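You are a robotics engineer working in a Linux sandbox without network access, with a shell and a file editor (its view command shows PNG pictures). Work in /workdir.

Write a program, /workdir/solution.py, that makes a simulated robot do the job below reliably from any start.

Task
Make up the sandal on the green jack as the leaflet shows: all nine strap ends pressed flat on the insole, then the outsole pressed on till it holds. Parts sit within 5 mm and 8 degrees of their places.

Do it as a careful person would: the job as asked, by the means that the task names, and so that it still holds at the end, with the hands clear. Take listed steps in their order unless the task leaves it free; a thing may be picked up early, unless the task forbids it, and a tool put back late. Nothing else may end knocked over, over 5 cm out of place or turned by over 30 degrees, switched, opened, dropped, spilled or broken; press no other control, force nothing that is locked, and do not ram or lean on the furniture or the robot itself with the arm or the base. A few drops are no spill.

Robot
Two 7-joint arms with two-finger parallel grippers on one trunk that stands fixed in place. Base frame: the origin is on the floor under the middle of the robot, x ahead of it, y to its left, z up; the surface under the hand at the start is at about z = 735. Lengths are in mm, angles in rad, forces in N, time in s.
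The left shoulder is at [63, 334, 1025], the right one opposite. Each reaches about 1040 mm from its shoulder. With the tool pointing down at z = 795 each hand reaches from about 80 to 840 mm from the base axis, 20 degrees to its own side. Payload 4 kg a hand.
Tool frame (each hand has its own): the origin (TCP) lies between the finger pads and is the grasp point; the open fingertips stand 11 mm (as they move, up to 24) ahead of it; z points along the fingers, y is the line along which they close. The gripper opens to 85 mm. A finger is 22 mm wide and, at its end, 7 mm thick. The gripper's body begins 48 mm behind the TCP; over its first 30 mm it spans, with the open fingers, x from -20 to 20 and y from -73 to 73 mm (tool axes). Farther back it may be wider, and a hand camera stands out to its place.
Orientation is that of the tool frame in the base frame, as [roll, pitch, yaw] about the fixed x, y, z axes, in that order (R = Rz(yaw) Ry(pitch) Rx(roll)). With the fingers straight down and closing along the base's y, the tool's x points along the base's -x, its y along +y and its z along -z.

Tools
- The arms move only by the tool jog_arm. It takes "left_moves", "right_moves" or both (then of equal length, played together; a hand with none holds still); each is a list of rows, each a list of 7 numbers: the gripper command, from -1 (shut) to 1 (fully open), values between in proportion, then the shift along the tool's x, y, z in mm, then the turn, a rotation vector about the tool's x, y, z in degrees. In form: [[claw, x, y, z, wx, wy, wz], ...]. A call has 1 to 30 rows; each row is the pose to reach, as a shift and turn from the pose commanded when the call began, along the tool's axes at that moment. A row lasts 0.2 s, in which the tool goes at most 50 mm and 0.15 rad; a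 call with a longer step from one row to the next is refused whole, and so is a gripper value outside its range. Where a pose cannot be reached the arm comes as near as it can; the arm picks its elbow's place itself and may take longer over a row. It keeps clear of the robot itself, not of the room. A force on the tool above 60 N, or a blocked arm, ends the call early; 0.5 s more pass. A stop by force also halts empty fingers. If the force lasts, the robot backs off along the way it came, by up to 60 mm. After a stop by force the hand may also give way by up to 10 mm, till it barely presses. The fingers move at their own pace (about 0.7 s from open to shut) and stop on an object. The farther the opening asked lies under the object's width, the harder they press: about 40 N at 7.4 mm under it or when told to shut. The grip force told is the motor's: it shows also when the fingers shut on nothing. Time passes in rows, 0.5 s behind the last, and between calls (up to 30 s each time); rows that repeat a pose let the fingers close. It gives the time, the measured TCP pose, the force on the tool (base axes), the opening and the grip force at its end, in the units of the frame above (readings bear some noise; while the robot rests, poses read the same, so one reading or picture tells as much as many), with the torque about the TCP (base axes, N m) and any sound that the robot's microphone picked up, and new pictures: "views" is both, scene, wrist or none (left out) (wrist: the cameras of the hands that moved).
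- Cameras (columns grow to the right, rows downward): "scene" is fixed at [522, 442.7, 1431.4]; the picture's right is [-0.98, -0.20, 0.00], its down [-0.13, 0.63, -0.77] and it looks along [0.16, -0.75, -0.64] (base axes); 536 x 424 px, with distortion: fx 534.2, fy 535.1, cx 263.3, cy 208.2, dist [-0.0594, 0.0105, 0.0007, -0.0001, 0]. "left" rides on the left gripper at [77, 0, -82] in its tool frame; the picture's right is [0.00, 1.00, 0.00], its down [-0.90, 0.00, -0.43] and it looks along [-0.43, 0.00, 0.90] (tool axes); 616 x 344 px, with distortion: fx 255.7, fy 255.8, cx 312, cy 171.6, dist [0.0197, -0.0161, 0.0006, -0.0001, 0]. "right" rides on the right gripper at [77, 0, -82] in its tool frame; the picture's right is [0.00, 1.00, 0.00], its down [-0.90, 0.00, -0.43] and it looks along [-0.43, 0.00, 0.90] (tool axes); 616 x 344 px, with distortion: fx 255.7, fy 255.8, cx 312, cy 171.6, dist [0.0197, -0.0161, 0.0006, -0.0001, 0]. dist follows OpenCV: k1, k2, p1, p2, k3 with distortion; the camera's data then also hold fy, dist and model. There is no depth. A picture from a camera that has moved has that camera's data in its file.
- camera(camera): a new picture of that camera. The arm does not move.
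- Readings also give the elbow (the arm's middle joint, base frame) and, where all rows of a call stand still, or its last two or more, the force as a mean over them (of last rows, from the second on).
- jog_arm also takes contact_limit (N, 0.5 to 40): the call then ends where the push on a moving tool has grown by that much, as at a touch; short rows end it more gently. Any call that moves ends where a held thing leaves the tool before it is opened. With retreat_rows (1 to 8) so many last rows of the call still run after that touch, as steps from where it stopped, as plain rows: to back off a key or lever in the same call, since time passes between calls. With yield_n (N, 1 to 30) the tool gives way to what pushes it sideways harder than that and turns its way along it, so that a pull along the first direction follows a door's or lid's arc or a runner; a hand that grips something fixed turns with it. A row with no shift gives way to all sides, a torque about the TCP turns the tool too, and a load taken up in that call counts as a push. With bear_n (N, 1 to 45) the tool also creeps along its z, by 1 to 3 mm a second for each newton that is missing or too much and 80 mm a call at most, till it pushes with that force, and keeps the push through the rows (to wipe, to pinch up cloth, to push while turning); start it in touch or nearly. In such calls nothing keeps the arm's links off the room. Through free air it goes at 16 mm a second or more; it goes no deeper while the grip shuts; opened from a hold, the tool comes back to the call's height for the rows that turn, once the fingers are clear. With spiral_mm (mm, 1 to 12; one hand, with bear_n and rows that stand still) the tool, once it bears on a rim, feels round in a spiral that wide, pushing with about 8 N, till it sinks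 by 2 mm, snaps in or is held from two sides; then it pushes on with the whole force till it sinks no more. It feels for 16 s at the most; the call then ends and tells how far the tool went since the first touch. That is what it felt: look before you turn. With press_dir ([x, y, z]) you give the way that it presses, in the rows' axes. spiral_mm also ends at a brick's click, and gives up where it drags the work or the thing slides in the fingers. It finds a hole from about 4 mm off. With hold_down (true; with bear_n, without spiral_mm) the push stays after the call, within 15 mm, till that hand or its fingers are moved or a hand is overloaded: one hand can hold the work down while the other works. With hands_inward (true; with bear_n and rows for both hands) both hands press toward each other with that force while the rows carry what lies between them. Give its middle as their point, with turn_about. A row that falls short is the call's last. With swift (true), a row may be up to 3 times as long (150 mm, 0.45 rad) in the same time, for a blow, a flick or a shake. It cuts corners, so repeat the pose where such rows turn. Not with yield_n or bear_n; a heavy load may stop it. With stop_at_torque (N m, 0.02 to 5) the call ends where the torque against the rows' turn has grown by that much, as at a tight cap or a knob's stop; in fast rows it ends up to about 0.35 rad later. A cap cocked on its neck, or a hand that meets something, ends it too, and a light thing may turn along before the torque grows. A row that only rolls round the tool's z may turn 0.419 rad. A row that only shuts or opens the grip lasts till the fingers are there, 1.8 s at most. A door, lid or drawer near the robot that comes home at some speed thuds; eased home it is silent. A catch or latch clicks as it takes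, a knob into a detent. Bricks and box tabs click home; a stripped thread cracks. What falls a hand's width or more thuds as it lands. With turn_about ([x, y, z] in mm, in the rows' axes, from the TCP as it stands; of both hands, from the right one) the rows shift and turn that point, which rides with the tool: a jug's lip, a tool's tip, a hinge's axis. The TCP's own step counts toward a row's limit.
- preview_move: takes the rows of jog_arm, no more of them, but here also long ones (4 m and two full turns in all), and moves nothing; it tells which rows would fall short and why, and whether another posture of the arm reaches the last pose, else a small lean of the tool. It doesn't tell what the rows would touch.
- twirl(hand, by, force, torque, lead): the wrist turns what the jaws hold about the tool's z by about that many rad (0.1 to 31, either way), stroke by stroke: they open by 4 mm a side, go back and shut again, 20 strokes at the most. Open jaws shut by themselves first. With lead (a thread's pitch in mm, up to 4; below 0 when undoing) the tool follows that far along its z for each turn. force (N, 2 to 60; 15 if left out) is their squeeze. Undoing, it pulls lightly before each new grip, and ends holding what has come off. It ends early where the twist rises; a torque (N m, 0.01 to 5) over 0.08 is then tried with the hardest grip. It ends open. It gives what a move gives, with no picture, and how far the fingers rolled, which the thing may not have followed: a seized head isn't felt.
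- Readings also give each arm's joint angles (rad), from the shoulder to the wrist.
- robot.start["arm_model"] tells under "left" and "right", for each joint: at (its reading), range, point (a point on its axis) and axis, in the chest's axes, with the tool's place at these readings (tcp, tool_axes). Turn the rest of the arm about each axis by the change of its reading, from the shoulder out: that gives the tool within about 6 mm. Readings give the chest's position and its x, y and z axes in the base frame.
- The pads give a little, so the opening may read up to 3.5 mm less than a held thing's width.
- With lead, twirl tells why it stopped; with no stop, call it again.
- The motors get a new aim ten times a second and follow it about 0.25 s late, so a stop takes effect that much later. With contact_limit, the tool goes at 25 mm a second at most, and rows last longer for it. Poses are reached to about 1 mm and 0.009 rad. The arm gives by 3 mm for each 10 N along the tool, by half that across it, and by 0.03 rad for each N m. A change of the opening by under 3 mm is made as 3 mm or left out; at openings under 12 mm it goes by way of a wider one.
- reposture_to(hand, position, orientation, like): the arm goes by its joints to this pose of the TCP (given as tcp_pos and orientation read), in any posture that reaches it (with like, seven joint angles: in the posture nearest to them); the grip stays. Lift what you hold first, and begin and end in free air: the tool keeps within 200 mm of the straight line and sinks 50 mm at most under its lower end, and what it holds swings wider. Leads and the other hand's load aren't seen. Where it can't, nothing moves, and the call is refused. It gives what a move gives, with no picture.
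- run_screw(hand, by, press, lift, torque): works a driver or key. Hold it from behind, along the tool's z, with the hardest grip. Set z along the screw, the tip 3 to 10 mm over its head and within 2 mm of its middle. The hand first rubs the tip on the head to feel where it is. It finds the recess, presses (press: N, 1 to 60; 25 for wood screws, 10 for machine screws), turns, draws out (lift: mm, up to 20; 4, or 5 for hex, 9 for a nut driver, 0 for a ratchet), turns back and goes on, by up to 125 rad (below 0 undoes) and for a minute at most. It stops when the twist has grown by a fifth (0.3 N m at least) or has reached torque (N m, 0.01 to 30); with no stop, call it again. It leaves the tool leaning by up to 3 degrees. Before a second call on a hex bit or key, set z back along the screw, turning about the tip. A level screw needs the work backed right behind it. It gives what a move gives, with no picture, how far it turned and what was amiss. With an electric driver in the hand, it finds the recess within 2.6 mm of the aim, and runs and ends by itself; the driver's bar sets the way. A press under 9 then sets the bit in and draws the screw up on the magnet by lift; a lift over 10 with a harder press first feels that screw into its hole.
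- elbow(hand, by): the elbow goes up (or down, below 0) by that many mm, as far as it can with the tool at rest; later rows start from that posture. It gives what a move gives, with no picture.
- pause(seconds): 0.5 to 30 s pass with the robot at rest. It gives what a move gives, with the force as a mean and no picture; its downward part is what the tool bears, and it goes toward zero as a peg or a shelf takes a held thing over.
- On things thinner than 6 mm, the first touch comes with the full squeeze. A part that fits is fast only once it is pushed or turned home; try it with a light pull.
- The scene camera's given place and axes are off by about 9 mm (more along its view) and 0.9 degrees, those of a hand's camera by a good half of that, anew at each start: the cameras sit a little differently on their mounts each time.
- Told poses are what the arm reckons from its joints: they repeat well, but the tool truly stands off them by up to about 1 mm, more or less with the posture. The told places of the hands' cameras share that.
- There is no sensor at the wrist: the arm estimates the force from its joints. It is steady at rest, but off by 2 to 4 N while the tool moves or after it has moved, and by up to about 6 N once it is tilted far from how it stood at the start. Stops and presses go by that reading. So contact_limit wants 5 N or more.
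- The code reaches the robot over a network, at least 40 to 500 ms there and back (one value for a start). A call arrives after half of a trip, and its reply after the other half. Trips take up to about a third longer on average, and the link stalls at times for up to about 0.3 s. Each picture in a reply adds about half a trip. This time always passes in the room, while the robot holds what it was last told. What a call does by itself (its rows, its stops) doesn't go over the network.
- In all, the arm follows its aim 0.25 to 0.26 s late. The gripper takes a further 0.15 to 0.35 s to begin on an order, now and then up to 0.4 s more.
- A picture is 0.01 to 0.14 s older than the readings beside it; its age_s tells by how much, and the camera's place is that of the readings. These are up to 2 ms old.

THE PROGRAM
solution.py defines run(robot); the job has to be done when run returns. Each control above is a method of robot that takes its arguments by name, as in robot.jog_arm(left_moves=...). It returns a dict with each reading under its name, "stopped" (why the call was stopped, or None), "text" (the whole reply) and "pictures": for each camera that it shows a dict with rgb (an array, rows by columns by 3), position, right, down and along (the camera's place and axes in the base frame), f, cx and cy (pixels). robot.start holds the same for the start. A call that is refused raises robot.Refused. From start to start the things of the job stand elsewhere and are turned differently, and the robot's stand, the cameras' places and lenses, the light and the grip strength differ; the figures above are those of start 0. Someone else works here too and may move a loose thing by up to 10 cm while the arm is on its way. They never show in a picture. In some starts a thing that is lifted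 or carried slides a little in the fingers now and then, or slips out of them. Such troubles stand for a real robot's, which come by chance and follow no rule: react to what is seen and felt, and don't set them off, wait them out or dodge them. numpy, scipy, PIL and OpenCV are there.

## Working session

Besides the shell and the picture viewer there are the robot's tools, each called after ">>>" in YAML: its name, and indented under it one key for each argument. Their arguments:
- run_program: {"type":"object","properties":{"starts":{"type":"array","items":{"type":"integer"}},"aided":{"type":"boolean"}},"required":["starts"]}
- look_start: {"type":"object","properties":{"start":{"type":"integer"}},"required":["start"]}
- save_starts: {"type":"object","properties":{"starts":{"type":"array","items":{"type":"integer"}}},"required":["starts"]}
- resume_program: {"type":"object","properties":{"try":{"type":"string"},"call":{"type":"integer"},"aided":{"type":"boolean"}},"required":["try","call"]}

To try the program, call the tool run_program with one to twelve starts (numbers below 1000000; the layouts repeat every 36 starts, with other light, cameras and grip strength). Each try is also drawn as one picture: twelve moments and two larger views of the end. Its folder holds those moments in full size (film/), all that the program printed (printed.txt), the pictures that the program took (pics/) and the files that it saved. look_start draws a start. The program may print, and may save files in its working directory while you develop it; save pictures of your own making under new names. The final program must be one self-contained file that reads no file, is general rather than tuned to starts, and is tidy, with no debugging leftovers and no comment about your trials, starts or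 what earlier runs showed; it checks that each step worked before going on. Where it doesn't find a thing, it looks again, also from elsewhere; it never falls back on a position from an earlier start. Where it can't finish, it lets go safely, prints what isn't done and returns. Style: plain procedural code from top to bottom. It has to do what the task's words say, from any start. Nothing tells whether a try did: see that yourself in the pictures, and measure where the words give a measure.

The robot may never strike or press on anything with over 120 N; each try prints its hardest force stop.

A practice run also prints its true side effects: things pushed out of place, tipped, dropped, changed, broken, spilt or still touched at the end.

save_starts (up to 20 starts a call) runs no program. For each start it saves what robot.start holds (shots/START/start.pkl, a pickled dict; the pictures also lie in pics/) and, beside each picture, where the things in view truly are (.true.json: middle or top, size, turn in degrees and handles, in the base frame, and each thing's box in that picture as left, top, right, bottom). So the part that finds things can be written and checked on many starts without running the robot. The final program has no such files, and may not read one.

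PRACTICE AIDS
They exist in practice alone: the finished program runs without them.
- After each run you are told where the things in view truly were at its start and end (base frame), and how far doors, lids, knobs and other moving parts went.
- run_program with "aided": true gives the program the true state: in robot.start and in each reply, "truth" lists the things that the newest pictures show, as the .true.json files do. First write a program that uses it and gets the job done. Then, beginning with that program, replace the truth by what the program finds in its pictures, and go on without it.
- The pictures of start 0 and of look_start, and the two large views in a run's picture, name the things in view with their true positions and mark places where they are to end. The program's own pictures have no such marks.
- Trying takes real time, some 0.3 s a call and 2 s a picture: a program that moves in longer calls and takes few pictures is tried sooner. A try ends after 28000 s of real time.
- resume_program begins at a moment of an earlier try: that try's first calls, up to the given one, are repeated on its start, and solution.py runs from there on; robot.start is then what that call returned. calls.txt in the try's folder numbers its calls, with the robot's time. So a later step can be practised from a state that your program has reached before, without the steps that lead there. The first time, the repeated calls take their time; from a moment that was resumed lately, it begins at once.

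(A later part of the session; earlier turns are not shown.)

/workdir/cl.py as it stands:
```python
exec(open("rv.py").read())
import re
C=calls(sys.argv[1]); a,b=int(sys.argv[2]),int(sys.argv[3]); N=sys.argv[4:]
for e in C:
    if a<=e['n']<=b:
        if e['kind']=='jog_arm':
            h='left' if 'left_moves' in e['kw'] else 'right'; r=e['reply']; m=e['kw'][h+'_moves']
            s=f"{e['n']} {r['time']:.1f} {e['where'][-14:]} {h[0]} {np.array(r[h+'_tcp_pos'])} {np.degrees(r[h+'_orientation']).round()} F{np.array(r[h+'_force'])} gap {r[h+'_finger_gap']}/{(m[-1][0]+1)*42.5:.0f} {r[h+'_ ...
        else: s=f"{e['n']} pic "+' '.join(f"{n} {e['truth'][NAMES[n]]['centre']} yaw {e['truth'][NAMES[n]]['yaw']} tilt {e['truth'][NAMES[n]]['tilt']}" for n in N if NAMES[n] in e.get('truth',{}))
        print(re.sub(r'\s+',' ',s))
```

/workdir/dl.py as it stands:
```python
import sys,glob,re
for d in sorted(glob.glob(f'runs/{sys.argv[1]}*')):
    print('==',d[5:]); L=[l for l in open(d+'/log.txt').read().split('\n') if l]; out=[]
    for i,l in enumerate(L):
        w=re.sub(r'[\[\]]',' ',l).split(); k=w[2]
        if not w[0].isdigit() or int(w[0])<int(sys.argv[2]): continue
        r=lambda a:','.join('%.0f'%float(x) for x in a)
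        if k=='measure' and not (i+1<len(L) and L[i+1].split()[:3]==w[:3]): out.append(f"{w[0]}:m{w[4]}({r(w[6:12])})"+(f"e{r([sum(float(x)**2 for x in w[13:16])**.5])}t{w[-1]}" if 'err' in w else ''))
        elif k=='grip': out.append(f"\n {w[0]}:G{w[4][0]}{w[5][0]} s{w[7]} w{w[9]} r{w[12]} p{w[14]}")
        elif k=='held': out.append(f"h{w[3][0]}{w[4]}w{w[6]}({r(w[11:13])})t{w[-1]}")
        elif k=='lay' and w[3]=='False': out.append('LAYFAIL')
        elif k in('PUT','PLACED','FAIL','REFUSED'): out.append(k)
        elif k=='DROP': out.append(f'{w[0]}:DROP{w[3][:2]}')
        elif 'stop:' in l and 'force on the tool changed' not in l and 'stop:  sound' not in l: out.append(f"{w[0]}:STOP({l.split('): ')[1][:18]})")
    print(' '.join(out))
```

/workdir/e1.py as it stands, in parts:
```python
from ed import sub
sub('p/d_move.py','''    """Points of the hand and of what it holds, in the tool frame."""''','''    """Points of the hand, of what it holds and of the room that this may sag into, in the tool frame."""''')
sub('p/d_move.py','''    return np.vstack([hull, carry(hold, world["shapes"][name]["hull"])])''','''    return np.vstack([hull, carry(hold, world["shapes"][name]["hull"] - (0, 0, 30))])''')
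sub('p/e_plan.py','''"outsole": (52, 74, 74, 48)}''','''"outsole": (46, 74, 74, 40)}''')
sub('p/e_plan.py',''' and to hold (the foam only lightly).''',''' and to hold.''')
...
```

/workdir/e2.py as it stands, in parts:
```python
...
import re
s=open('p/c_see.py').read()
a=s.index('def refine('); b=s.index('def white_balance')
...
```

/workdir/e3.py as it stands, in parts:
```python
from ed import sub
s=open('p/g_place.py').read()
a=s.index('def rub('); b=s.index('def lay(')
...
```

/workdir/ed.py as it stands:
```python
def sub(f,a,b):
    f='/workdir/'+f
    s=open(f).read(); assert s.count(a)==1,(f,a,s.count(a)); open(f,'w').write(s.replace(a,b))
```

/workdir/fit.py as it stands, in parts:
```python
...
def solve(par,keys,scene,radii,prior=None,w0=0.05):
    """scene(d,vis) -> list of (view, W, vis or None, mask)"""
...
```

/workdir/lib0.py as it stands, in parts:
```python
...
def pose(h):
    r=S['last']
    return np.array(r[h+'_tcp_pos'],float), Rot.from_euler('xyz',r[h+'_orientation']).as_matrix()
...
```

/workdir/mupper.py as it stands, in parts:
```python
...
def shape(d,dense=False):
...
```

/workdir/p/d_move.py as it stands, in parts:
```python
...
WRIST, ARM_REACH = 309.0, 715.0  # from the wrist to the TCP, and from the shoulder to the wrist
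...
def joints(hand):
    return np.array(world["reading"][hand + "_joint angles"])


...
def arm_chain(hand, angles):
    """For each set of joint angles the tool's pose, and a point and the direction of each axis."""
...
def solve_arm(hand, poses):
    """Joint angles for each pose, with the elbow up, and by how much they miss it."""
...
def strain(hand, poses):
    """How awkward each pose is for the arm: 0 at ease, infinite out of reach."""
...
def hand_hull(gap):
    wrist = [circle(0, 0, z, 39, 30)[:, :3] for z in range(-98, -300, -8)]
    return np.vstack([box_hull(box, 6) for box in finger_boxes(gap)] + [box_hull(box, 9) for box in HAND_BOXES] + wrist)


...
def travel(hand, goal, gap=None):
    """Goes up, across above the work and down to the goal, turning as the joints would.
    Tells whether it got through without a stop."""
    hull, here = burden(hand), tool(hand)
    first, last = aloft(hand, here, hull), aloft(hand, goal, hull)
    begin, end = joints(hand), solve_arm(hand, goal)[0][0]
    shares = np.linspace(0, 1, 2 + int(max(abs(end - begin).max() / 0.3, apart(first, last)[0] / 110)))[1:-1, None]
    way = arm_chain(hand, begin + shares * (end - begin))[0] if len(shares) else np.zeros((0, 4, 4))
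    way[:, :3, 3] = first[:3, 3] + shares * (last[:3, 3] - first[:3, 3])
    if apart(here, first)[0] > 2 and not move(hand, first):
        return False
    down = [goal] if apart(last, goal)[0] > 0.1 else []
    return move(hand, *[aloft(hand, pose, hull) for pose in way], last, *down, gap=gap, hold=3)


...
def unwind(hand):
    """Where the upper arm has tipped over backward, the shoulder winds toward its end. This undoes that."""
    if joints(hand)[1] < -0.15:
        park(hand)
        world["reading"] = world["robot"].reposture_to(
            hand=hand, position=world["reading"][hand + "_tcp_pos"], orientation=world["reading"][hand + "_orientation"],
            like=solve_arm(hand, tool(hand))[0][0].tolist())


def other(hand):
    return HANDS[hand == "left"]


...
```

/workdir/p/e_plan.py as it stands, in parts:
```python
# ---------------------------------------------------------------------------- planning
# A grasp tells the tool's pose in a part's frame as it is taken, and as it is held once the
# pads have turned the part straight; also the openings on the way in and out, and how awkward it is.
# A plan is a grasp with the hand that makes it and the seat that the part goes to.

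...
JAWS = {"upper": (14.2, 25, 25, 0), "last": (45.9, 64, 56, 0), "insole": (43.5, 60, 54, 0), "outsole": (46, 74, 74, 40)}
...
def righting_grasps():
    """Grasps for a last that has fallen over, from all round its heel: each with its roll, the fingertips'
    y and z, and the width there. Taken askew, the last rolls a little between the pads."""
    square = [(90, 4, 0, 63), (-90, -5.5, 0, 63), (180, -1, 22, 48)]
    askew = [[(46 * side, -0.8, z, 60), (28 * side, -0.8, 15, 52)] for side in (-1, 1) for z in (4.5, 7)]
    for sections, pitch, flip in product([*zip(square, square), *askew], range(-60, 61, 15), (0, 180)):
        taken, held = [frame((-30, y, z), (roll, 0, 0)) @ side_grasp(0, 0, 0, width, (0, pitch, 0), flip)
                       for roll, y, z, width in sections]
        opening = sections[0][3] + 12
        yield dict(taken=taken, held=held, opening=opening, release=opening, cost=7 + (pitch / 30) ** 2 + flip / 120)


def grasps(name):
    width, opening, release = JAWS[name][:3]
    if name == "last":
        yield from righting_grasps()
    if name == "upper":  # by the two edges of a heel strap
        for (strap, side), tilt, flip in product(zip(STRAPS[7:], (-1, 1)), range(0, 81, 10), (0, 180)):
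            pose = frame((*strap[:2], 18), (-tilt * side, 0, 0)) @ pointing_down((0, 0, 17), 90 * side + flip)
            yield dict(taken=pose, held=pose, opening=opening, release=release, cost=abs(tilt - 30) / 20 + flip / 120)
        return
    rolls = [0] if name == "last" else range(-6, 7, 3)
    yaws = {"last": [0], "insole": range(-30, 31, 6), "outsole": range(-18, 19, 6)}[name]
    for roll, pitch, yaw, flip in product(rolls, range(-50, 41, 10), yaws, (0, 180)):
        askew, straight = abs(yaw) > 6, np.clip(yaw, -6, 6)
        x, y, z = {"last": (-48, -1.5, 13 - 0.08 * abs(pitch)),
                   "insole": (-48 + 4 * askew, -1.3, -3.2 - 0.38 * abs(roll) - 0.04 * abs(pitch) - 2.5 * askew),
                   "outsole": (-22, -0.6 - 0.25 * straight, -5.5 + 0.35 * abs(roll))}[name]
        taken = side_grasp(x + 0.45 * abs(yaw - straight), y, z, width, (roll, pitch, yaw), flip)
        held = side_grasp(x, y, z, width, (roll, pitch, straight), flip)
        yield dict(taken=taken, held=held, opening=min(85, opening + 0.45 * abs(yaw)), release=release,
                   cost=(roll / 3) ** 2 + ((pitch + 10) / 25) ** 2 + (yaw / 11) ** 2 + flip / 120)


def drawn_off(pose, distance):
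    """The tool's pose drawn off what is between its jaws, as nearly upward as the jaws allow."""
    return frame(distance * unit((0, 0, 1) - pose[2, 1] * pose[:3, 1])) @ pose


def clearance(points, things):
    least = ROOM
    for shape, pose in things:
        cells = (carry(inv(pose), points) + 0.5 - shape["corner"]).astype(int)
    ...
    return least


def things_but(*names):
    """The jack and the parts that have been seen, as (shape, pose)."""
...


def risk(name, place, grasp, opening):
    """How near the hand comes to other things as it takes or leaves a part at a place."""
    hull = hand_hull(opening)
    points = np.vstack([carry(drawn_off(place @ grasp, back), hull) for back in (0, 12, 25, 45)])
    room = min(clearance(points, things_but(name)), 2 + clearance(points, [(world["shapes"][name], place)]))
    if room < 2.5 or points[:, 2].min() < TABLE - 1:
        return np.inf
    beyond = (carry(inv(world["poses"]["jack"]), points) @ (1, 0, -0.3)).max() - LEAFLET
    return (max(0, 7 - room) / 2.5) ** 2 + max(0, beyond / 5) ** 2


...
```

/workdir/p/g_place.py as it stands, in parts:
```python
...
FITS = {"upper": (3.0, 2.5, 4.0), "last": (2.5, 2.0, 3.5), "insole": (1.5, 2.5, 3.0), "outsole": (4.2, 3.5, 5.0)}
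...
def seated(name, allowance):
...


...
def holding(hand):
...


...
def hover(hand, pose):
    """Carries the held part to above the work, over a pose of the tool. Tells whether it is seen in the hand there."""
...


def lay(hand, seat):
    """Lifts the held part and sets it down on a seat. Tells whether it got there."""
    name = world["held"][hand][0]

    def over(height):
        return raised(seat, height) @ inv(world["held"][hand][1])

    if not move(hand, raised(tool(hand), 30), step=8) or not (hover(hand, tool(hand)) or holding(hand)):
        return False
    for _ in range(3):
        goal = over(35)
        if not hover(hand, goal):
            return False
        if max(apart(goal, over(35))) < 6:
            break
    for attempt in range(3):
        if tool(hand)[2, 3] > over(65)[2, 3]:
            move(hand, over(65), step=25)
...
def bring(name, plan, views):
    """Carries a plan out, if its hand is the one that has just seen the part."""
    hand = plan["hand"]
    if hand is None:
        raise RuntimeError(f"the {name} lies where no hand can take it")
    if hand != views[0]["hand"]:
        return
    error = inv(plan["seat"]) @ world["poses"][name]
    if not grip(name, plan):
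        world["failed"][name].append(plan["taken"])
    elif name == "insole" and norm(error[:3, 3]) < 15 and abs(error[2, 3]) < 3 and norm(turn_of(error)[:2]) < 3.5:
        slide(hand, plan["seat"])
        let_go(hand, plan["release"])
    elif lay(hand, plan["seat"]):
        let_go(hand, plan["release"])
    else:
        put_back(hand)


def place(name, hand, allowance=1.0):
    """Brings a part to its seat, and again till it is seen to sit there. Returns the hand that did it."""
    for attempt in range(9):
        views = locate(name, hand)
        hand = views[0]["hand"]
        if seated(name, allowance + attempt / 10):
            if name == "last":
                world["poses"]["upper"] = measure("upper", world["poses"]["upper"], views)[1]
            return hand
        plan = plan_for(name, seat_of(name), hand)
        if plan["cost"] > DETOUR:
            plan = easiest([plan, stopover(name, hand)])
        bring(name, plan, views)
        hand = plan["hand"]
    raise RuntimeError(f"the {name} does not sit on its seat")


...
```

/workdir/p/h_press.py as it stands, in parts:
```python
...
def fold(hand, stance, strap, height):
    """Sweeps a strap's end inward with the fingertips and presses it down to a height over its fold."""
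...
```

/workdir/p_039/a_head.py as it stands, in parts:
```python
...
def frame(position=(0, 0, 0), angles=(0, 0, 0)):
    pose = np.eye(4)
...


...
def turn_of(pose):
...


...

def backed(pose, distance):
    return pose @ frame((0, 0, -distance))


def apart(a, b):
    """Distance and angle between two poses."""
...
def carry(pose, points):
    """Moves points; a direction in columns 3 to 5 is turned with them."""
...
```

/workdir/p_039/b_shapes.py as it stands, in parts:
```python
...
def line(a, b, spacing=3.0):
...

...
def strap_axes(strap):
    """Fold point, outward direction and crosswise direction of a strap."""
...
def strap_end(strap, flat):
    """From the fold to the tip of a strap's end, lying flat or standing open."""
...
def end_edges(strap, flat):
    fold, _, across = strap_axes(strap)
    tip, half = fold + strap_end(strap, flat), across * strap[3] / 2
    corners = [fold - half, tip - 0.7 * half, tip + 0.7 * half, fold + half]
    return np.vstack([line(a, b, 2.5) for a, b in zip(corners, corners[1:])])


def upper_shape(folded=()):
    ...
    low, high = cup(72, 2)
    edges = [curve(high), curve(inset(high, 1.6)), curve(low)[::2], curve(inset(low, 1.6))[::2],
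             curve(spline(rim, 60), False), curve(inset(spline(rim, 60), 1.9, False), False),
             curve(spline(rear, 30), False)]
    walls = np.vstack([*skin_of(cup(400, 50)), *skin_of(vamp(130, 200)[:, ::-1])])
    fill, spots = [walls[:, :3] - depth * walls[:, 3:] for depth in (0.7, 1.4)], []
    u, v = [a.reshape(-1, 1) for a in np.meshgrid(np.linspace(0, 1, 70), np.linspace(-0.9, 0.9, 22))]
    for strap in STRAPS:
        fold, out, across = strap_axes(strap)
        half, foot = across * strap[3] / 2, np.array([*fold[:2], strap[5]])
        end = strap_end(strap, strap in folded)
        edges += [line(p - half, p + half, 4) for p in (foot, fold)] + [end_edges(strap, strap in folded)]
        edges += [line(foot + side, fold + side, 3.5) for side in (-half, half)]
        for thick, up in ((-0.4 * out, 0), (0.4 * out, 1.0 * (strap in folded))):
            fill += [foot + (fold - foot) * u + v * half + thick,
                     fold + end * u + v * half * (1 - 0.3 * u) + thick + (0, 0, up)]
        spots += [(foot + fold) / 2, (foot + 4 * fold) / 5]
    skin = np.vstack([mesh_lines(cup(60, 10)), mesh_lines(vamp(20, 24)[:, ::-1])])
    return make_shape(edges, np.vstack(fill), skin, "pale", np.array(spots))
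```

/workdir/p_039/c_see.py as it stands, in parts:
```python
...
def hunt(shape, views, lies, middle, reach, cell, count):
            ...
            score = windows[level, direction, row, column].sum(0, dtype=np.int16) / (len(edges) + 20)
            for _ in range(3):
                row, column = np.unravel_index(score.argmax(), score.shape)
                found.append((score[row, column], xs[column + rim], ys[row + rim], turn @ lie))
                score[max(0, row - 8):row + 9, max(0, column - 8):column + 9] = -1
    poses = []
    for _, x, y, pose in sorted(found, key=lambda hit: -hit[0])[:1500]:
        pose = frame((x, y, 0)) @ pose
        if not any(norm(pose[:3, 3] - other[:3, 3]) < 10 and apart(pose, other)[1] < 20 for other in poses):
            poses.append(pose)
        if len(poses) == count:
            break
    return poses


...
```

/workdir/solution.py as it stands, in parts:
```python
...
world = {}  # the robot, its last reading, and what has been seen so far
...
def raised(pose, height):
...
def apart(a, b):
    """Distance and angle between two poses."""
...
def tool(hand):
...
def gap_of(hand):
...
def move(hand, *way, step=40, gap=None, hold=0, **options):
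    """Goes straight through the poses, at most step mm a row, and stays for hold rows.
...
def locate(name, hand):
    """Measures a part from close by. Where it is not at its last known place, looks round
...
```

```bash
cd /workdir && export OMP_NUM_THREADS=1 OPENBLAS_NUM_THREADS=1 && python dl.py 041 100; python cl.py 041_start1014 268 305 last
```

```text
== 041_start1014

 101:GrT s0.58 w46.0 r-0 p-10 106:DROP86 112:m0.14(-72,-163,52,2,-3,19)e64t75 112:m0.72(-17,-182,24,75,-4,62)e1t75 118:m0.72(-17,-182,23,76,-3,61)e2t75 
 125:GrT s0.63 w58.4 r46 p-0 hT0.49w52.4(57,-3)t60 hT0.46w52.4(-0,1)t4 hT0.42w52.4(-0,0)t4 146:m0.58(-216,176,31,0,1,2)e1t0 146:m0.60(-217,176,32,-0,0,2)e1t0 
 151:GrT s0.61 w46.0 r0 p0 hT0.61w46.0(-0,-1)t1 hT0.53w46.0(-0,-1)t1 hT0.59w46.0(-0,0)t2 173:m0.52(7,-3,85,0,0,0)e0t0 PLACED 179:m0.62(5,0,82,-0,0,-0)e1t0 
 185:GrT s0.56 w46.0 r-0 p-10 191:DROP31 198:m0.13(-73,-164,52,2,-2,18)e104t180 198:m0.73(15,-114,31,180,0,-35)e2t180 204:m0.69(16,-113,32,180,-1,-35)e0t180 
 211:GrT s0.55 w49.1 r-0 p30 hT0.43w49.1(-180,-2)t180 hT0.44w49.1(-180,-1)t178 hT0.44w49.1(179,-1)t179 233:m0.68(-209,175,32,179,-1,-34)e2t180 
 240:GrT s0.57 w49.7 r-0 p-45 hT0.62w49.7(179,0)t180 hT0.65w49.7(0,60)t60 hT0.62w49.7(-0,60)t60 263:m0.13(-213,177,59,-4,62,6)e50t75 263:m0.64(-220,142,23,76,-4,21)e2t75 270:m0.73(-221,142,22,75,-3,21)e3t75 
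 277:GlT s0.65 w59.1 r46 p-0 hF0.17w59.1(57,-3)t74 hF0.17w59.1(0,-0)t17 LAYFAIL 285:STOP(the held thing lef) PUT 293:m0.02(-222,143,22,74,-4,20)e211t178 293:m0.58(-342,48,22,-57,0,90)e162t178 300:m0.12(-345,57,23,-48,17,99)e154t178 300:m0.55(-420,-57,36,101,11,92)e243t178 306:m0.41(-422,-56,36,98,9,91)e243t178 306:m0.47(-422,-127,32,98,-5,90)e314t178 315:m0.41(-424,-125,31,94,-4,90)e313t178 315:m0.53(-506,-248,36,-52,-22,169)e443t178 321:m0.41(-501,-244,42,-52,-24,167)e438t178 321:m0.79(-402,-181,22,-80,-7,94)e370t178 FAIL
== 041_start1016

 100:GrT s0.59 w46.1 r-0 p-10 105:DROP54 111:m0.16(40,-161,54,1,-1,-36)e97t75 111:m0.70(25,-253,25,75,-3,8)e1t75 117:m0.74(25,-253,24,75,-3,8)e2t75 
 124:GrT s0.61 w33.2 r46 p-0 125:STOP(the held thing lef) LAYFAIL PUT 135:m0.19(25,-253,23,75,-4,8)e26t75 135:m0.72(25,-228,24,76,-3,6)e2t75 
 143:GrT s0.58 w34.4 r46 p-0 144:STOP(the held thing lef) LAYFAIL PUT 154:m0.15(27,-230,27,70,-2,5)e28t85 154:m0.66(23,-204,26,85,-4,6)e2t85 
 161:GrT s0.68 w63.1 r90 p-29 hT0.46w63.1(85,-4)t85 hT0.53w63.1(85,-4)t85 hT0.46w63.1(85,-4)t85 182:m0.42(-179,-146,26,83,-8,7)e3t75 182:m0.65(-178,-144,23,75,-3,8)e2t75 
 189:GrT s0.59 w56.4 r46 p-0 hT0.58w51.7(57,-1)t57 hT0.50w51.7(0,0)t2 hT0.50w51.7(-0,-0)t2 210:m0.59(-181,-149,31,-0,1,-7)e2t0 210:m0.59(-181,-149,31,-0,1,-7)e2t0 
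 215:GrT s0.57 w45.6 r0 p0 hT0.57w45.6(-0,-1)t1 hT0.50w45.6(-0,-0)t2 hT0.51w45.6(0,1)t3 239:m0.51(7,-2,85,1,0,-0)e2t0 PLACED 245:m0.61(6,1,82,-0,-0,-1)e2t0 
 252:GrT s0.58 w45.6 r0 p0 258:DROP76 264:m0.15(40,-164,57,-5,-2,-39)e63t75 264:m0.72(17,-215,25,75,-4,-7)e1t75 270:m0.73(18,-215,24,75,-3,-8)e2t75 
 277:GrT s0.64 w54.7 r46 p-0 hT0.40w51.7(57,0)t59 hT0.49w51.7(-0,1)t1 hT0.55w51.7(0,-0)t1 298:m0.59(-180,-145,31,-0,1,-7)e3t0 298:m0.59(-180,-145,31,-0,1,-6)e3t0 
 305:GrT s0.57 w46.1 r0 p0 hT0.58w46.1(-0,-2)t0 hT0.50w46.1(-0,-0)t2 hT0.51w46.1(0,1)t3 327:m0.60(5,0,82,-0,-0,-1)e2t0 327:m0.52(7,-2,85,1,0,-0)e1t0 PLACED
== 041_start1019

 102:GrT s0.59 w45.6 r-0 p-10 107:DROP51 113:m0.13(30,-187,48,-4,-2,12)e58t75 113:m0.75(57,-230,25,76,-4,74)e1t75 119:m0.71(57,-231,25,76,-4,74)e1t75 
 126:GrT s0.64 w63.2 r90 p-29 hT0.40w63.2(76,-2)t75 hT0.40w63.2(76,-4)t75 hT0.47w63.2(76,-3)t75 147:m0.55(-143,-128,28,79,-5,74)e3t75 147:m0.68(-143,-128,24,76,-3,73)e2t75 
 152:GrT s0.61 w56.7 r46 p-0 hT0.45w53.1(58,-2)t62 hT0.44w53.1(0,1)t5 hT0.44w53.1(0,-0)t5 174:m0.64(-142,-123,33,0,1,-10)e1t0 
 181:GrT s0.54 w45.6 r0 p0 hT0.60w45.6(0,-1)t1 hT0.57w45.6(-0,0)t2 hT0.55w45.6(-0,-0)t1 204:m0.60(6,-0,82,-1,0,0)e1t0 204:m0.55(6,-2,85,1,0,1)e1t0 PLACED 210:m0.60(5,0,82,-0,0,0)e1t0 210:m0.60(5,0,82,-0,0,0)e1t0 
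 215:GrT s0.55 w46.0 r-0 p-10 221:DROP64 227:m0.11(31,-188,48,-8,-2,12)e113t180 227:m0.66(102,-271,33,-180,-1,-3)e3t180 233:m0.70(103,-272,32,180,-0,-3)e2t180 
 240:GrT s0.66 w49.6 r-0 p-45 hT0.60w49.6(179,0)t180 hT0.59w49.6(-0,60)t60 hT0.51w49.6(1,60)t60 264:m0.08(-142,-125,60,7,59,53)e50t75 264:m0.74(-127,-157,24,75,-3,71)e1t75 270:m0.70(-127,-158,25,76,-4,71)e1t75 
 276:GrT s0.60 w58.8 r46 p-0 hT0.55w51.2(58,5)t56 hT0.51w51.2(0,0)t3 hT0.54w51.2(0,-0)t2 300:m0.64(-145,-128,32,0,0,-12)e1t0 
 307:GrT s0.56 w45.6 r0 p0 hT0.60w45.6(0,-1)t0 hT0.59w45.6(0,0)t2 hT0.55w45.6(0,-0)t2 328:m0.59(6,0,82,-0,-0,-0)e1t0 328:m0.55(6,-2,85,1,0,0)e1t0 PLACED
== 041_start1021
102:DROP47 108:m0.11(-129,-67,51,-1,-3,8)e62t78 108:m0.76(-70,-73,31,78,14,-33)e2t78 114:m0.70(-70,-73,32,78,14,-33)e1t78 
 121:GrT s0.62 w59.2 r46 p-0 hT0.59w52.0(61,17)t62 hT0.49w52.0(0,-0)t1 hT0.48w52.0(0,-0)t1 145:m0.68(-266,43,32,-0,-0,9)e1t0 
 152:GrT s0.55 w46.0 r0 p0 hT0.60w46.0(-0,-1)t0 hT0.56w46.0(0,-0)t2 hT0.56w46.0(-0,0)t2 173:m0.57(7,-2,84,0,0,0)e1t0 PLACED 179:m0.65(5,0,82,-0,-0,-1)e1t0 
 186:GrT s0.55 w45.6 r0 p0 192:DROP83 198:m0.10(-131,-66,55,-1,1,8)e115t180 198:m0.73(-92,-171,32,-180,-1,72)e1t180 204:m0.74(-92,-171,32,179,0,72)e1t180 
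 211:GrT s0.59 w49.6 r-0 p-45 hT0.59w49.6(179,-1)t180 hT0.60w49.6(-0,59)t60 hT0.60w49.6(0,60)t61 235:m0.12(-266,45,61,-4,58,127)e43t75 235:m0.71(-243,53,23,75,-3,152)e2t75 241:m0.70(-243,53,23,75,-3,152)e2t75 
 247:GrT s0.58 w56.0 r46 p-0 hT0.54w51.6(58,1)t59 hT0.47w51.6(0,0)t2 hT0.51w51.6(0,-1)t2 270:m0.69(-266,46,32,-0,-1,10)e0t0 
 275:GrT s0.61 w45.6 r-0 p-10 276:STOP(the held thing lef) LAYFAIL PUT 286:m0.09(-262,48,36,3,-8,10)e34t75 286:m0.79(-248,20,23,76,-3,49)e1t75 
 293:GrT s0.64 w56.0 r46 p-0 hT0.60w51.2(58,0)t58 hT0.50w51.6(1,-0)t1 hT0.51w51.2(-0,-0)t1 315:m0.70(-265,43,32,-0,-0,8)e1t0 
 322:GrT s0.60 w46.0 r-0 p-10 hT0.59w46.0(-0,-1)t0 hT0.60w46.0(-0,-0)t1 hT0.53w46.0(0,0)t2 345:m0.57(7,-2,84,1,1,0)e1t0 PLACED
268 pic last [417.0, -41.0, 759.0] yaw 16.0 tilt 75
269 619.2 ws/look/travel l [369.5 -38.7 898.8] [-180. -17. -0.] F[-0.2 1.3 -1.3] gap 85.2/85 0.0N n9 
270 pic last [417.0, -41.0, 759.0] yaw 16.0 tilt 75
271 625.7 ng/grip/travel l [398.2 -84.4 811. ] [-151. -3. 16.] F[-0.2 0.5 -0.6] gap 72.4/72 0.1N n14 
272 pic last [417.0, -41.0, 759.0] yaw 16.0 tilt 75
273 628.0 ng/grip/settle l [397.1 -77.4 797.6] [-151. -3. 16.] F[-0.1 -0.2 -0.3] gap 72.4/72 0.0N n3 
274 629.4 ng/grip/settle l [395.9 -77.4 796.8] [-150. -4. 16.] F[-0.9 0.5 -1.6] gap 72.4/72 0.1N n2 
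275 630.8 ng/grip/settle l [396.5 -76.7 798. ] [-151. -3. 16.] F[-1. -0.5 -1. ] gap 72.4/72 0.2N n2 
276 633.3 ace/bring/grip l [392.3 -63.3 771. ] [-151. -3. 16.] F[ 1.4 -0.4 0.6] gap 72.4/72 0.0N n8 
277 635.9 ace/bring/grip l [392.3 -63.4 771.5] [-151. -3. 16.] F[ 1.3 -0.1 3.8] gap 59.1/0 37.1N n6 
278 637.7 lace/bring/lay l [392.2 -63.2 800.8] [-151. -3. 16.] F[ 0.7 -0.8 -2.3] gap 59.1/0 36.3N n4 
279 639.6 y/hover/travel l [392.5 -63.3 953.8] [-151. -3. 16.] F[ 0.1 -0.4 -0.7] gap 59.1/0 36.9N n4 
280 641.6 y/hover/travel l [391.9 -64.2 953.5] [-151. -3. 16.] F[ 0.6 -0.4 -0.5] gap 59.1/0 36.5N n5 
281 pic last [417.0, -40.0, 941.0] yaw 15.0 tilt 74
282 647.5 y/hover/travel l [398.5 2.1 979.9] [152. 0. 0.] F[-1.6 -1.2 -4.4] gap 59.1/0 36.6N n14 
283 pic last [429.0, -1.0, 958.0] yaw -1.0 tilt 17
284 651.6 bring/put_back l [398.5 2. 979.9] [152. 0. 0.] F[-1.6 -1.2 -4.3] gap 59.1/0 36.8N n5 
285 655.5 ut_back/travel l [378.3 -43.3 941.9] [-140. -1. 15.] F[ 0. 0.8 -0.2] gap 42.0/0 1.7N n20 row 14 (left hand): the held thing left t 
286 658.2 ut_back/let_go l [378.4 -43.3 941.9] [-140. -1. 15.] F[ 0.2 0.7 -0.1] gap 64.0/64 0.1N n5 
287 659.5 ut_back/let_go l [379.1 -44.9 945.3] [-140. -1. 15.] F[ 0.1 -0.6 -0.9] gap 64.0/64 0.1N n4 
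288 664.1 ws/look/travel l [368. 16.4 918.3] [154. -16. 8.] F[-2. 1.5 -1.6] gap 85.2/85 0.0N n18 
289 pic last [214.0, 22.0, 769.0] yaw -169.0 tilt 178
290 668.6 ws/look/travel l [368. -96. 919.7] [-154. -16. -8.] F[ 0.6 0.3 -0.7] gap 85.2/85 0.1N n14 
291 pic last [214.0, 22.0, 769.0] yaw -169.0 tilt 178
292 672.2 ws/look/travel l [368.6 -39.5 899.3] [-180. -18. 0.] F[-0.5 0.6 -1.2] gap 85.2/85 0.0N n9 
293 pic last [214.0, 22.0, 769.0] yaw -169.0 tilt 178
294 682.7 ws/park/travel l [ 341.8 511.1 1026.4] [180. 0. -0.] F[ 0.2 -0.5 -2.3] gap 85.2/85 0.2N n24 
295 687.6 ws/look/travel r [240.7 -67.2 918.4] [154. -16. 8.] F[ 0.9 -0.2 -0.5] gap 84.8/85 0.0N n19 
296 pic last [215.0, 22.0, 769.0] yaw -169.0 tilt 178
297 692.0 ws/look/travel r [ 240.6 -144.2 919.6] [-159. -8. 2.] F[1. 0.5 0.7] gap 84.8/85 0.0N n15 
298 pic last [215.0, 22.0, 769.0] yaw -169.0 tilt 178
299 696.2 ws/look/travel r [ 240.5 -123.3 898.8] [180. -17. 0.] F[0.9 1.1 0.9] gap 84.8/85 0.1N n9 
300 pic last [215.0, 22.0, 769.0] yaw -169.0 tilt 178
301 704.3 ws/look/travel r [ 129.2 -203.1 918.8] [154. -16. 42.] F[0.7 0.4 1.1] gap 84.8/85 0.0N n11 
302 pic last [215.0, 22.0, 769.0] yaw -169.0 tilt 178
303 712.1 ws/look/travel r [ 195.4 -295.7 919.2] [-154. -16. 28.] F[0.6 2.1 0.3] gap 84.8/85 0.1N n27 
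304 pic last [215.0, 22.0, 769.0] yaw -169.0 tilt 178
305 715.0 ws/look/travel r [ 187.6 -283.9 915.1] [-166. -7. 32.] F[1.4 0.2 0.1] gap 84.8/85 0.0N n12 
```

```bash
cd /workdir && cp -r p p_041 && python - <<'E'
from ed import sub
sub('p/e_plan.py','''# A grasp tells the tool's pose in a part's frame as it is taken, and as it is held once the
# pads have turned the part straight; also the openings on the way in and out, and how awkward it is.
''','''# A grasp tells the tool's pose in a part's frame as it is taken, and as it is held once the pads have turned
# the part straight; also the openings on the way in and out, the widest one of a sound hold, and how awkward it is.
''')
sub('p/e_plan.py','''        yield dict(taken=taken, held=held, opening=opening, release=opening, cost=7 + (pitch / 30) ** 2 + flip / 120)
''','''        yield dict(taken=taken, held=held, opening=opening, release=opening, widest=sections[1][3] + 5,
                   cost=7 + (pitch / 30) ** 2 + flip / 120)
''')
sub('p/e_plan.py','''    width, opening, release = JAWS[name][:3]
''','''    width, opening, release = JAWS[name][:3]
    usual = dict(opening=opening, release=release, widest=release - 5)
''')
sub('p/e_plan.py','''yield dict(taken=pose, held=pose, opening=opening, release=release, cost=abs(tilt - 30) / 20 + flip / 120)''','''yield dict(usual, taken=pose, held=pose, cost=abs(tilt - 30) / 20 + flip / 120)''')
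sub('p/e_plan.py','''yield dict(taken=taken, held=held, opening=min(85, opening + 0.45 * abs(yaw)), release=release,''','''yield dict(usual, taken=taken, held=held, opening=min(85, opening + 0.45 * abs(yaw)),''')
sub('p/g_place.py','''def lay(hand, seat):
    """Lifts the held part and sets it down on a seat. Tells whether it got there."""
    name = world["held"][hand][0]
''','''def lift(hand, grasp):
    """Lifts the held part off its place. Tells whether it has settled between the pads."""
    name = world["held"][hand][0]
    sound = move(hand, raised(tool(hand), 30), step=8) and gap_of(hand) < grasp["widest"]
    if not sound and apart(grasp["taken"], grasp["held"])[1] > 10:
        world["failed"][name].append(grasp["taken"])
    return sound and (hover(hand, tool(hand)) or holding(hand))


def lay(hand, seat):
    """Sets the held part down on a seat. Tells whether it got there."""
    name = world["held"][hand][0]
''')
sub('p/g_place.py','''    if not move(hand, raised(tool(hand), 30), step=8) or not (hover(hand, tool(hand)) or holding(hand)):
        return False
''','')
sub('p/g_place.py','''    elif lay(hand, plan["seat"]):''','''    elif lift(hand, plan) and lay(hand, plan["seat"]):''')
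sub('p/g_place.py','''    for attempt in range(9):
        views = locate(name, hand)
        hand = views[0]["hand"]
        if seated(name, allowance + attempt / 10):''','''    for attempt in range(12):
        views = locate(name, hand)
        hand = views[0]["hand"]
        if seated(name, allowance + min(attempt, 8) / 10):''')
E
./mk.sh && python -m pyflakes solution.py; awk 'length>120' solution.py | wc -l; awk '{ if (length>m) m=length } END {print m}' solution.py; grep -h " held True" runs/03[4-9]*/log.txt | awk '{print int($7)}' | sort -n | uniq -c | tr '\n' ';'
```

```text
1463 solution.py
7
125
     12 13;     60 14;     20 42;    118 43;     46 44;     60 45;     17 46;      1 47;      6 56;     14 57;     66 58;
python3.13: No module named pyflakes
```

```bash
cd /workdir && cat > lint.py <<'E'
import ast,re,builtins
src=open('solution.py').read(); T=ast.parse(src)
top=[]
for n in T.body:
    if isinstance(n,ast.FunctionDef): top.append(n.name)
    elif isinstance(n,ast.Assign): top+=[x.id for t in n.targets for x in ast.walk(t) if isinstance(x,ast.Name)]
    elif isinstance(n,(ast.Import,ast.ImportFrom)): top+=[a.asname or a.name for a in n.names]
loads={x.id for x in ast.walk(T) if isinstance(x,ast.Name) and isinstance(x.ctx,ast.Load)}
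print('unused top',[t for t in top if t not in loads]); print('dups',{t for t in top if top.count(t)>1})
for f in T.body:
    if isinstance(f,ast.FunctionDef):
        st={x.id for x in ast.walk(f) if isinstance(x,ast.Name) and isinstance(x.ctx,ast.Store)}|{a.arg for a in ast.walk(f) if isinstance(a,ast.arg)}|{g.name for g in ast.walk(f) if isinstance(g,ast.FunctionDef) and g is not f}
        ld={x.id for x in ast.walk(f) if isinstance(x,ast.Name) and isinstance(x.ctx,ast.Load)}
        u=st-ld-{'_'}; m=ld-st-set(top)-set(dir(builtins)); sh=st&set(top)
        if u or m or sh: print(f.name,'unused',u,'undefined',m,'shadows',sh)
for i,l in enumerate(src.split('\n'),1):
    if len(l)>120: print(i,len(l),l)
E
python lint.py
```

```text
unused top ['backed', 'run']
dups set()
end_edges unused set() undefined set() shadows {'fold'}
upper_shape unused set() undefined set() shadows {'fold'}
hunt unused set() undefined set() shadows {'other'}
travel unused set() undefined set() shadows {'begin'}
risk unused set() undefined set() shadows {'place'}
run unused set() undefined {'trouble'} shadows set()
365 125         cells = (rays[:, None, :3] + (0.5 - shape["corner"]).astype(np.float32) + rays[:, None, 3:] * steps).astype(np.int32)
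669 124         step = ease + columns @ np.linalg.solve(jacobian @ columns + damping * np.eye(6), miss[..., None] - jacobian @ ease)
684 123         over = np.c_[(stretch[near] - ARM_REACH + 15) / 15, (abs(angles[:, 5:]) - (1.75, 2.4)) / 0.15, (across - 240) / 50]
770 121             hand=hand, position=world["reading"][hand + "_tcp_pos"], orientation=world["reading"][hand + "_orientation"],
886 124         least = min(least, shape["distance"].ravel()[np.ravel_multi_index(cells.T, shape["grid"].shape, mode="clip")].min())
920 125         options += [(cost - 2 * (hand == favoured), hand, k) for k, cost in enumerate(costs + strain(hand, stations).max(1))]
1079 123     return all(np.array([norm(error[:2, 3]), abs(error[2, 3]), norm(turn_of(error))]) < np.multiply(FITS[name], allowance))
```

```bash
cd /workdir && python - <<'E'
from ed import sub
sub('p/a_head.py','''def backed(pose, distance):
    return pose @ frame((0, 0, -distance))


''','')
sub('p/b_shapes.py','''    fold, _, across = strap_axes(strap)
    tip, half = fold + strap_end(strap, flat), across * strap[3] / 2
    corners = [fold - half, tip - 0.7 * half, tip + 0.7 * half, fold + half]
''','''    hinge, _, across = strap_axes(strap)
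    tip, half = hinge + strap_end(strap, flat), across * strap[3] / 2
    corners = [hinge - half, tip - 0.7 * half, tip + 0.7 * half, hinge + half]
''')
sub('p/b_shapes.py','''        fold, out, across = strap_axes(strap)
        half, foot = across * strap[3] / 2, np.array([*fold[:2], strap[5]])
        end = strap_end(strap, strap in folded)
        edges += [line(p - half, p + half, 4) for p in (foot, fold)] + [end_edges(strap, strap in folded)]
        edges += [line(foot + side, fold + side, 3.5) for side in (-half, half)]
        for thick, up in ((-0.4 * out, 0), (0.4 * out, 1.0 * (strap in folded))):
            fill += [foot + (fold - foot) * u + v * half + thick,
                     fold + end * u + v * half * (1 - 0.3 * u) + thick + (0, 0, up)]
        spots += [(foot + fold) / 2, (foot + 4 * fold) / 5]
''','''        hinge, out, across = strap_axes(strap)
        half, foot = across * strap[3] / 2, np.array([*hinge[:2], strap[5]])
        end = strap_end(strap, strap in folded)
        edges += [line(p - half, p + half, 4) for p in (foot, hinge)] + [end_edges(strap, strap in folded)]
        edges += [line(foot + side, hinge + side, 3.5) for side in (-half, half)]
        for thick, up in ((-0.4 * out, 0), (0.4 * out, 1.0 * (strap in folded))):
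            fill += [foot + (hinge - foot) * u + v * half + thick,
                     hinge + end * u + v * half * (1 - 0.3 * u) + thick + (0, 0, up)]
        spots += [(foot + hinge) / 2, (foot + 4 * hinge) / 5]
''')
sub('p/c_see.py','''        cells = (rays[:, None, :3] + (0.5 - shape["corner"]).astype(np.float32) + rays[:, None, 3:] * steps).astype(np.int32)
''','''        starts = rays[:, None, :3] + (0.5 - shape["corner"]).astype(np.float32)
        cells = (starts + rays[:, None, 3:] * steps).astype(np.int32)
''')
sub('p/c_see.py','''norm(pose[:3, 3] - other[:3, 3]) < 10 and apart(pose, other)[1] < 20 for other in poses''','''norm(pose[:3, 3] - known[:3, 3]) < 10 and apart(pose, known)[1] < 20 for known in poses''')
sub('p/d_move.py','''        step = ease + columns @ np.linalg.solve(jacobian @ columns + damping * np.eye(6), miss[..., None] - jacobian @ ease)
''','''        rest = miss[..., None] - jacobian @ ease
        step = ease + columns @ np.linalg.solve(jacobian @ columns + damping * np.eye(6), rest)
''')
sub('p/d_move.py','''        over = np.c_[(stretch[near] - ARM_REACH + 15) / 15, (abs(angles[:, 5:]) - (1.75, 2.4)) / 0.15, (across - 240) / 50]
''','''        over = np.c_[(stretch[near] - ARM_REACH + 15) / 15, (abs(angles[:, 5:]) - (1.75, 2.4)) / 0.15,
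                     (across - 240) / 50]
''')
sub('p/d_move.py','''        world["reading"] = world["robot"].reposture_to(
            hand=hand, position=world["reading"][hand + "_tcp_pos"], orientation=world["reading"][hand + "_orientation"],
            like=solve_arm(hand, tool(hand))[0][0].tolist())
''','''        position, orientation = [world["reading"][hand + key] for key in ("_tcp_pos", "_orientation")]
        like = solve_arm(hand, tool(hand))[0][0].tolist()
        world["reading"] = world["robot"].reposture_to(hand=hand, position=position, orientation=orientation, like=like)
''')
sub('p/d_move.py','''    begin, end = joints(hand), solve_arm(hand, goal)[0][0]
    shares = np.linspace(0, 1, 2 + int(max(abs(end - begin).max() / 0.3, apart(first, last)[0] / 110)))[1:-1, None]
    way = arm_chain(hand, begin + shares * (end - begin))[0] if len(shares) else np.zeros((0, 4, 4))
''','''    change = solve_arm(hand, goal)[0][0] - joints(hand)
    shares = np.linspace(0, 1, 2 + int(max(abs(change).max() / 0.3, apart(first, last)[0] / 110)))[1:-1, None]
    way = arm_chain(hand, joints(hand) + shares * change)[0] if len(shares) else np.zeros((0, 4, 4))
''')
sub('p/e_plan.py','''        least = min(least, shape["distance"].ravel()[np.ravel_multi_index(cells.T, shape["grid"].shape, mode="clip")].min())
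''','''        index = np.ravel_multi_index(cells.T, shape["grid"].shape, mode="clip")
        least = min(least, shape["distance"].ravel()[index].min())
''')
sub('p/e_plan.py','''        options += [(cost - 2 * (hand == favoured), hand, k) for k, cost in enumerate(costs + strain(hand, stations).max(1))]
''','''        totals = costs + strain(hand, stations).max(1) - 2 * (hand == favoured)
        options += [(cost, hand, k) for k, cost in enumerate(totals)]
''')
sub('p/e_plan.py','''def risk(name, place, grasp, opening):
    """How near the hand comes to other things as it takes or leaves a part at a place."""
    hull = hand_hull(opening)
    points = np.vstack([carry(drawn_off(place @ grasp, back), hull) for back in (0, 12, 25, 45)])
    room = min(clearance(points, things_but(name)), 2 + clearance(points, [(world["shapes"][name], place)]))
''','''def risk(name, pose, grasp, opening):
    """How near the hand comes to other things as it takes or leaves a part at a pose."""
    hull = hand_hull(opening)
    points = np.vstack([carry(drawn_off(pose @ grasp, back), hull) for back in (0, 12, 25, 45)])
    room = min(clearance(points, things_but(name)), 2 + clearance(points, [(world["shapes"][name], pose)]))
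''')
sub('p/g_place.py','''    return all(np.array([norm(error[:2, 3]), abs(error[2, 3]), norm(turn_of(error))]) < np.multiply(FITS[name], allowance))
''','''    off = norm(error[:2, 3]), abs(error[2, 3]), norm(turn_of(error))
    return all(off < np.multiply(FITS[name], allowance))
''')
E
./mk.sh && python lint.py && ./mk.sh hook.py
```

```text
1465 solution.py
unused top ['run']
dups set()
run unused set() undefined {'trouble'} shadows set()
1553 solution.py
```

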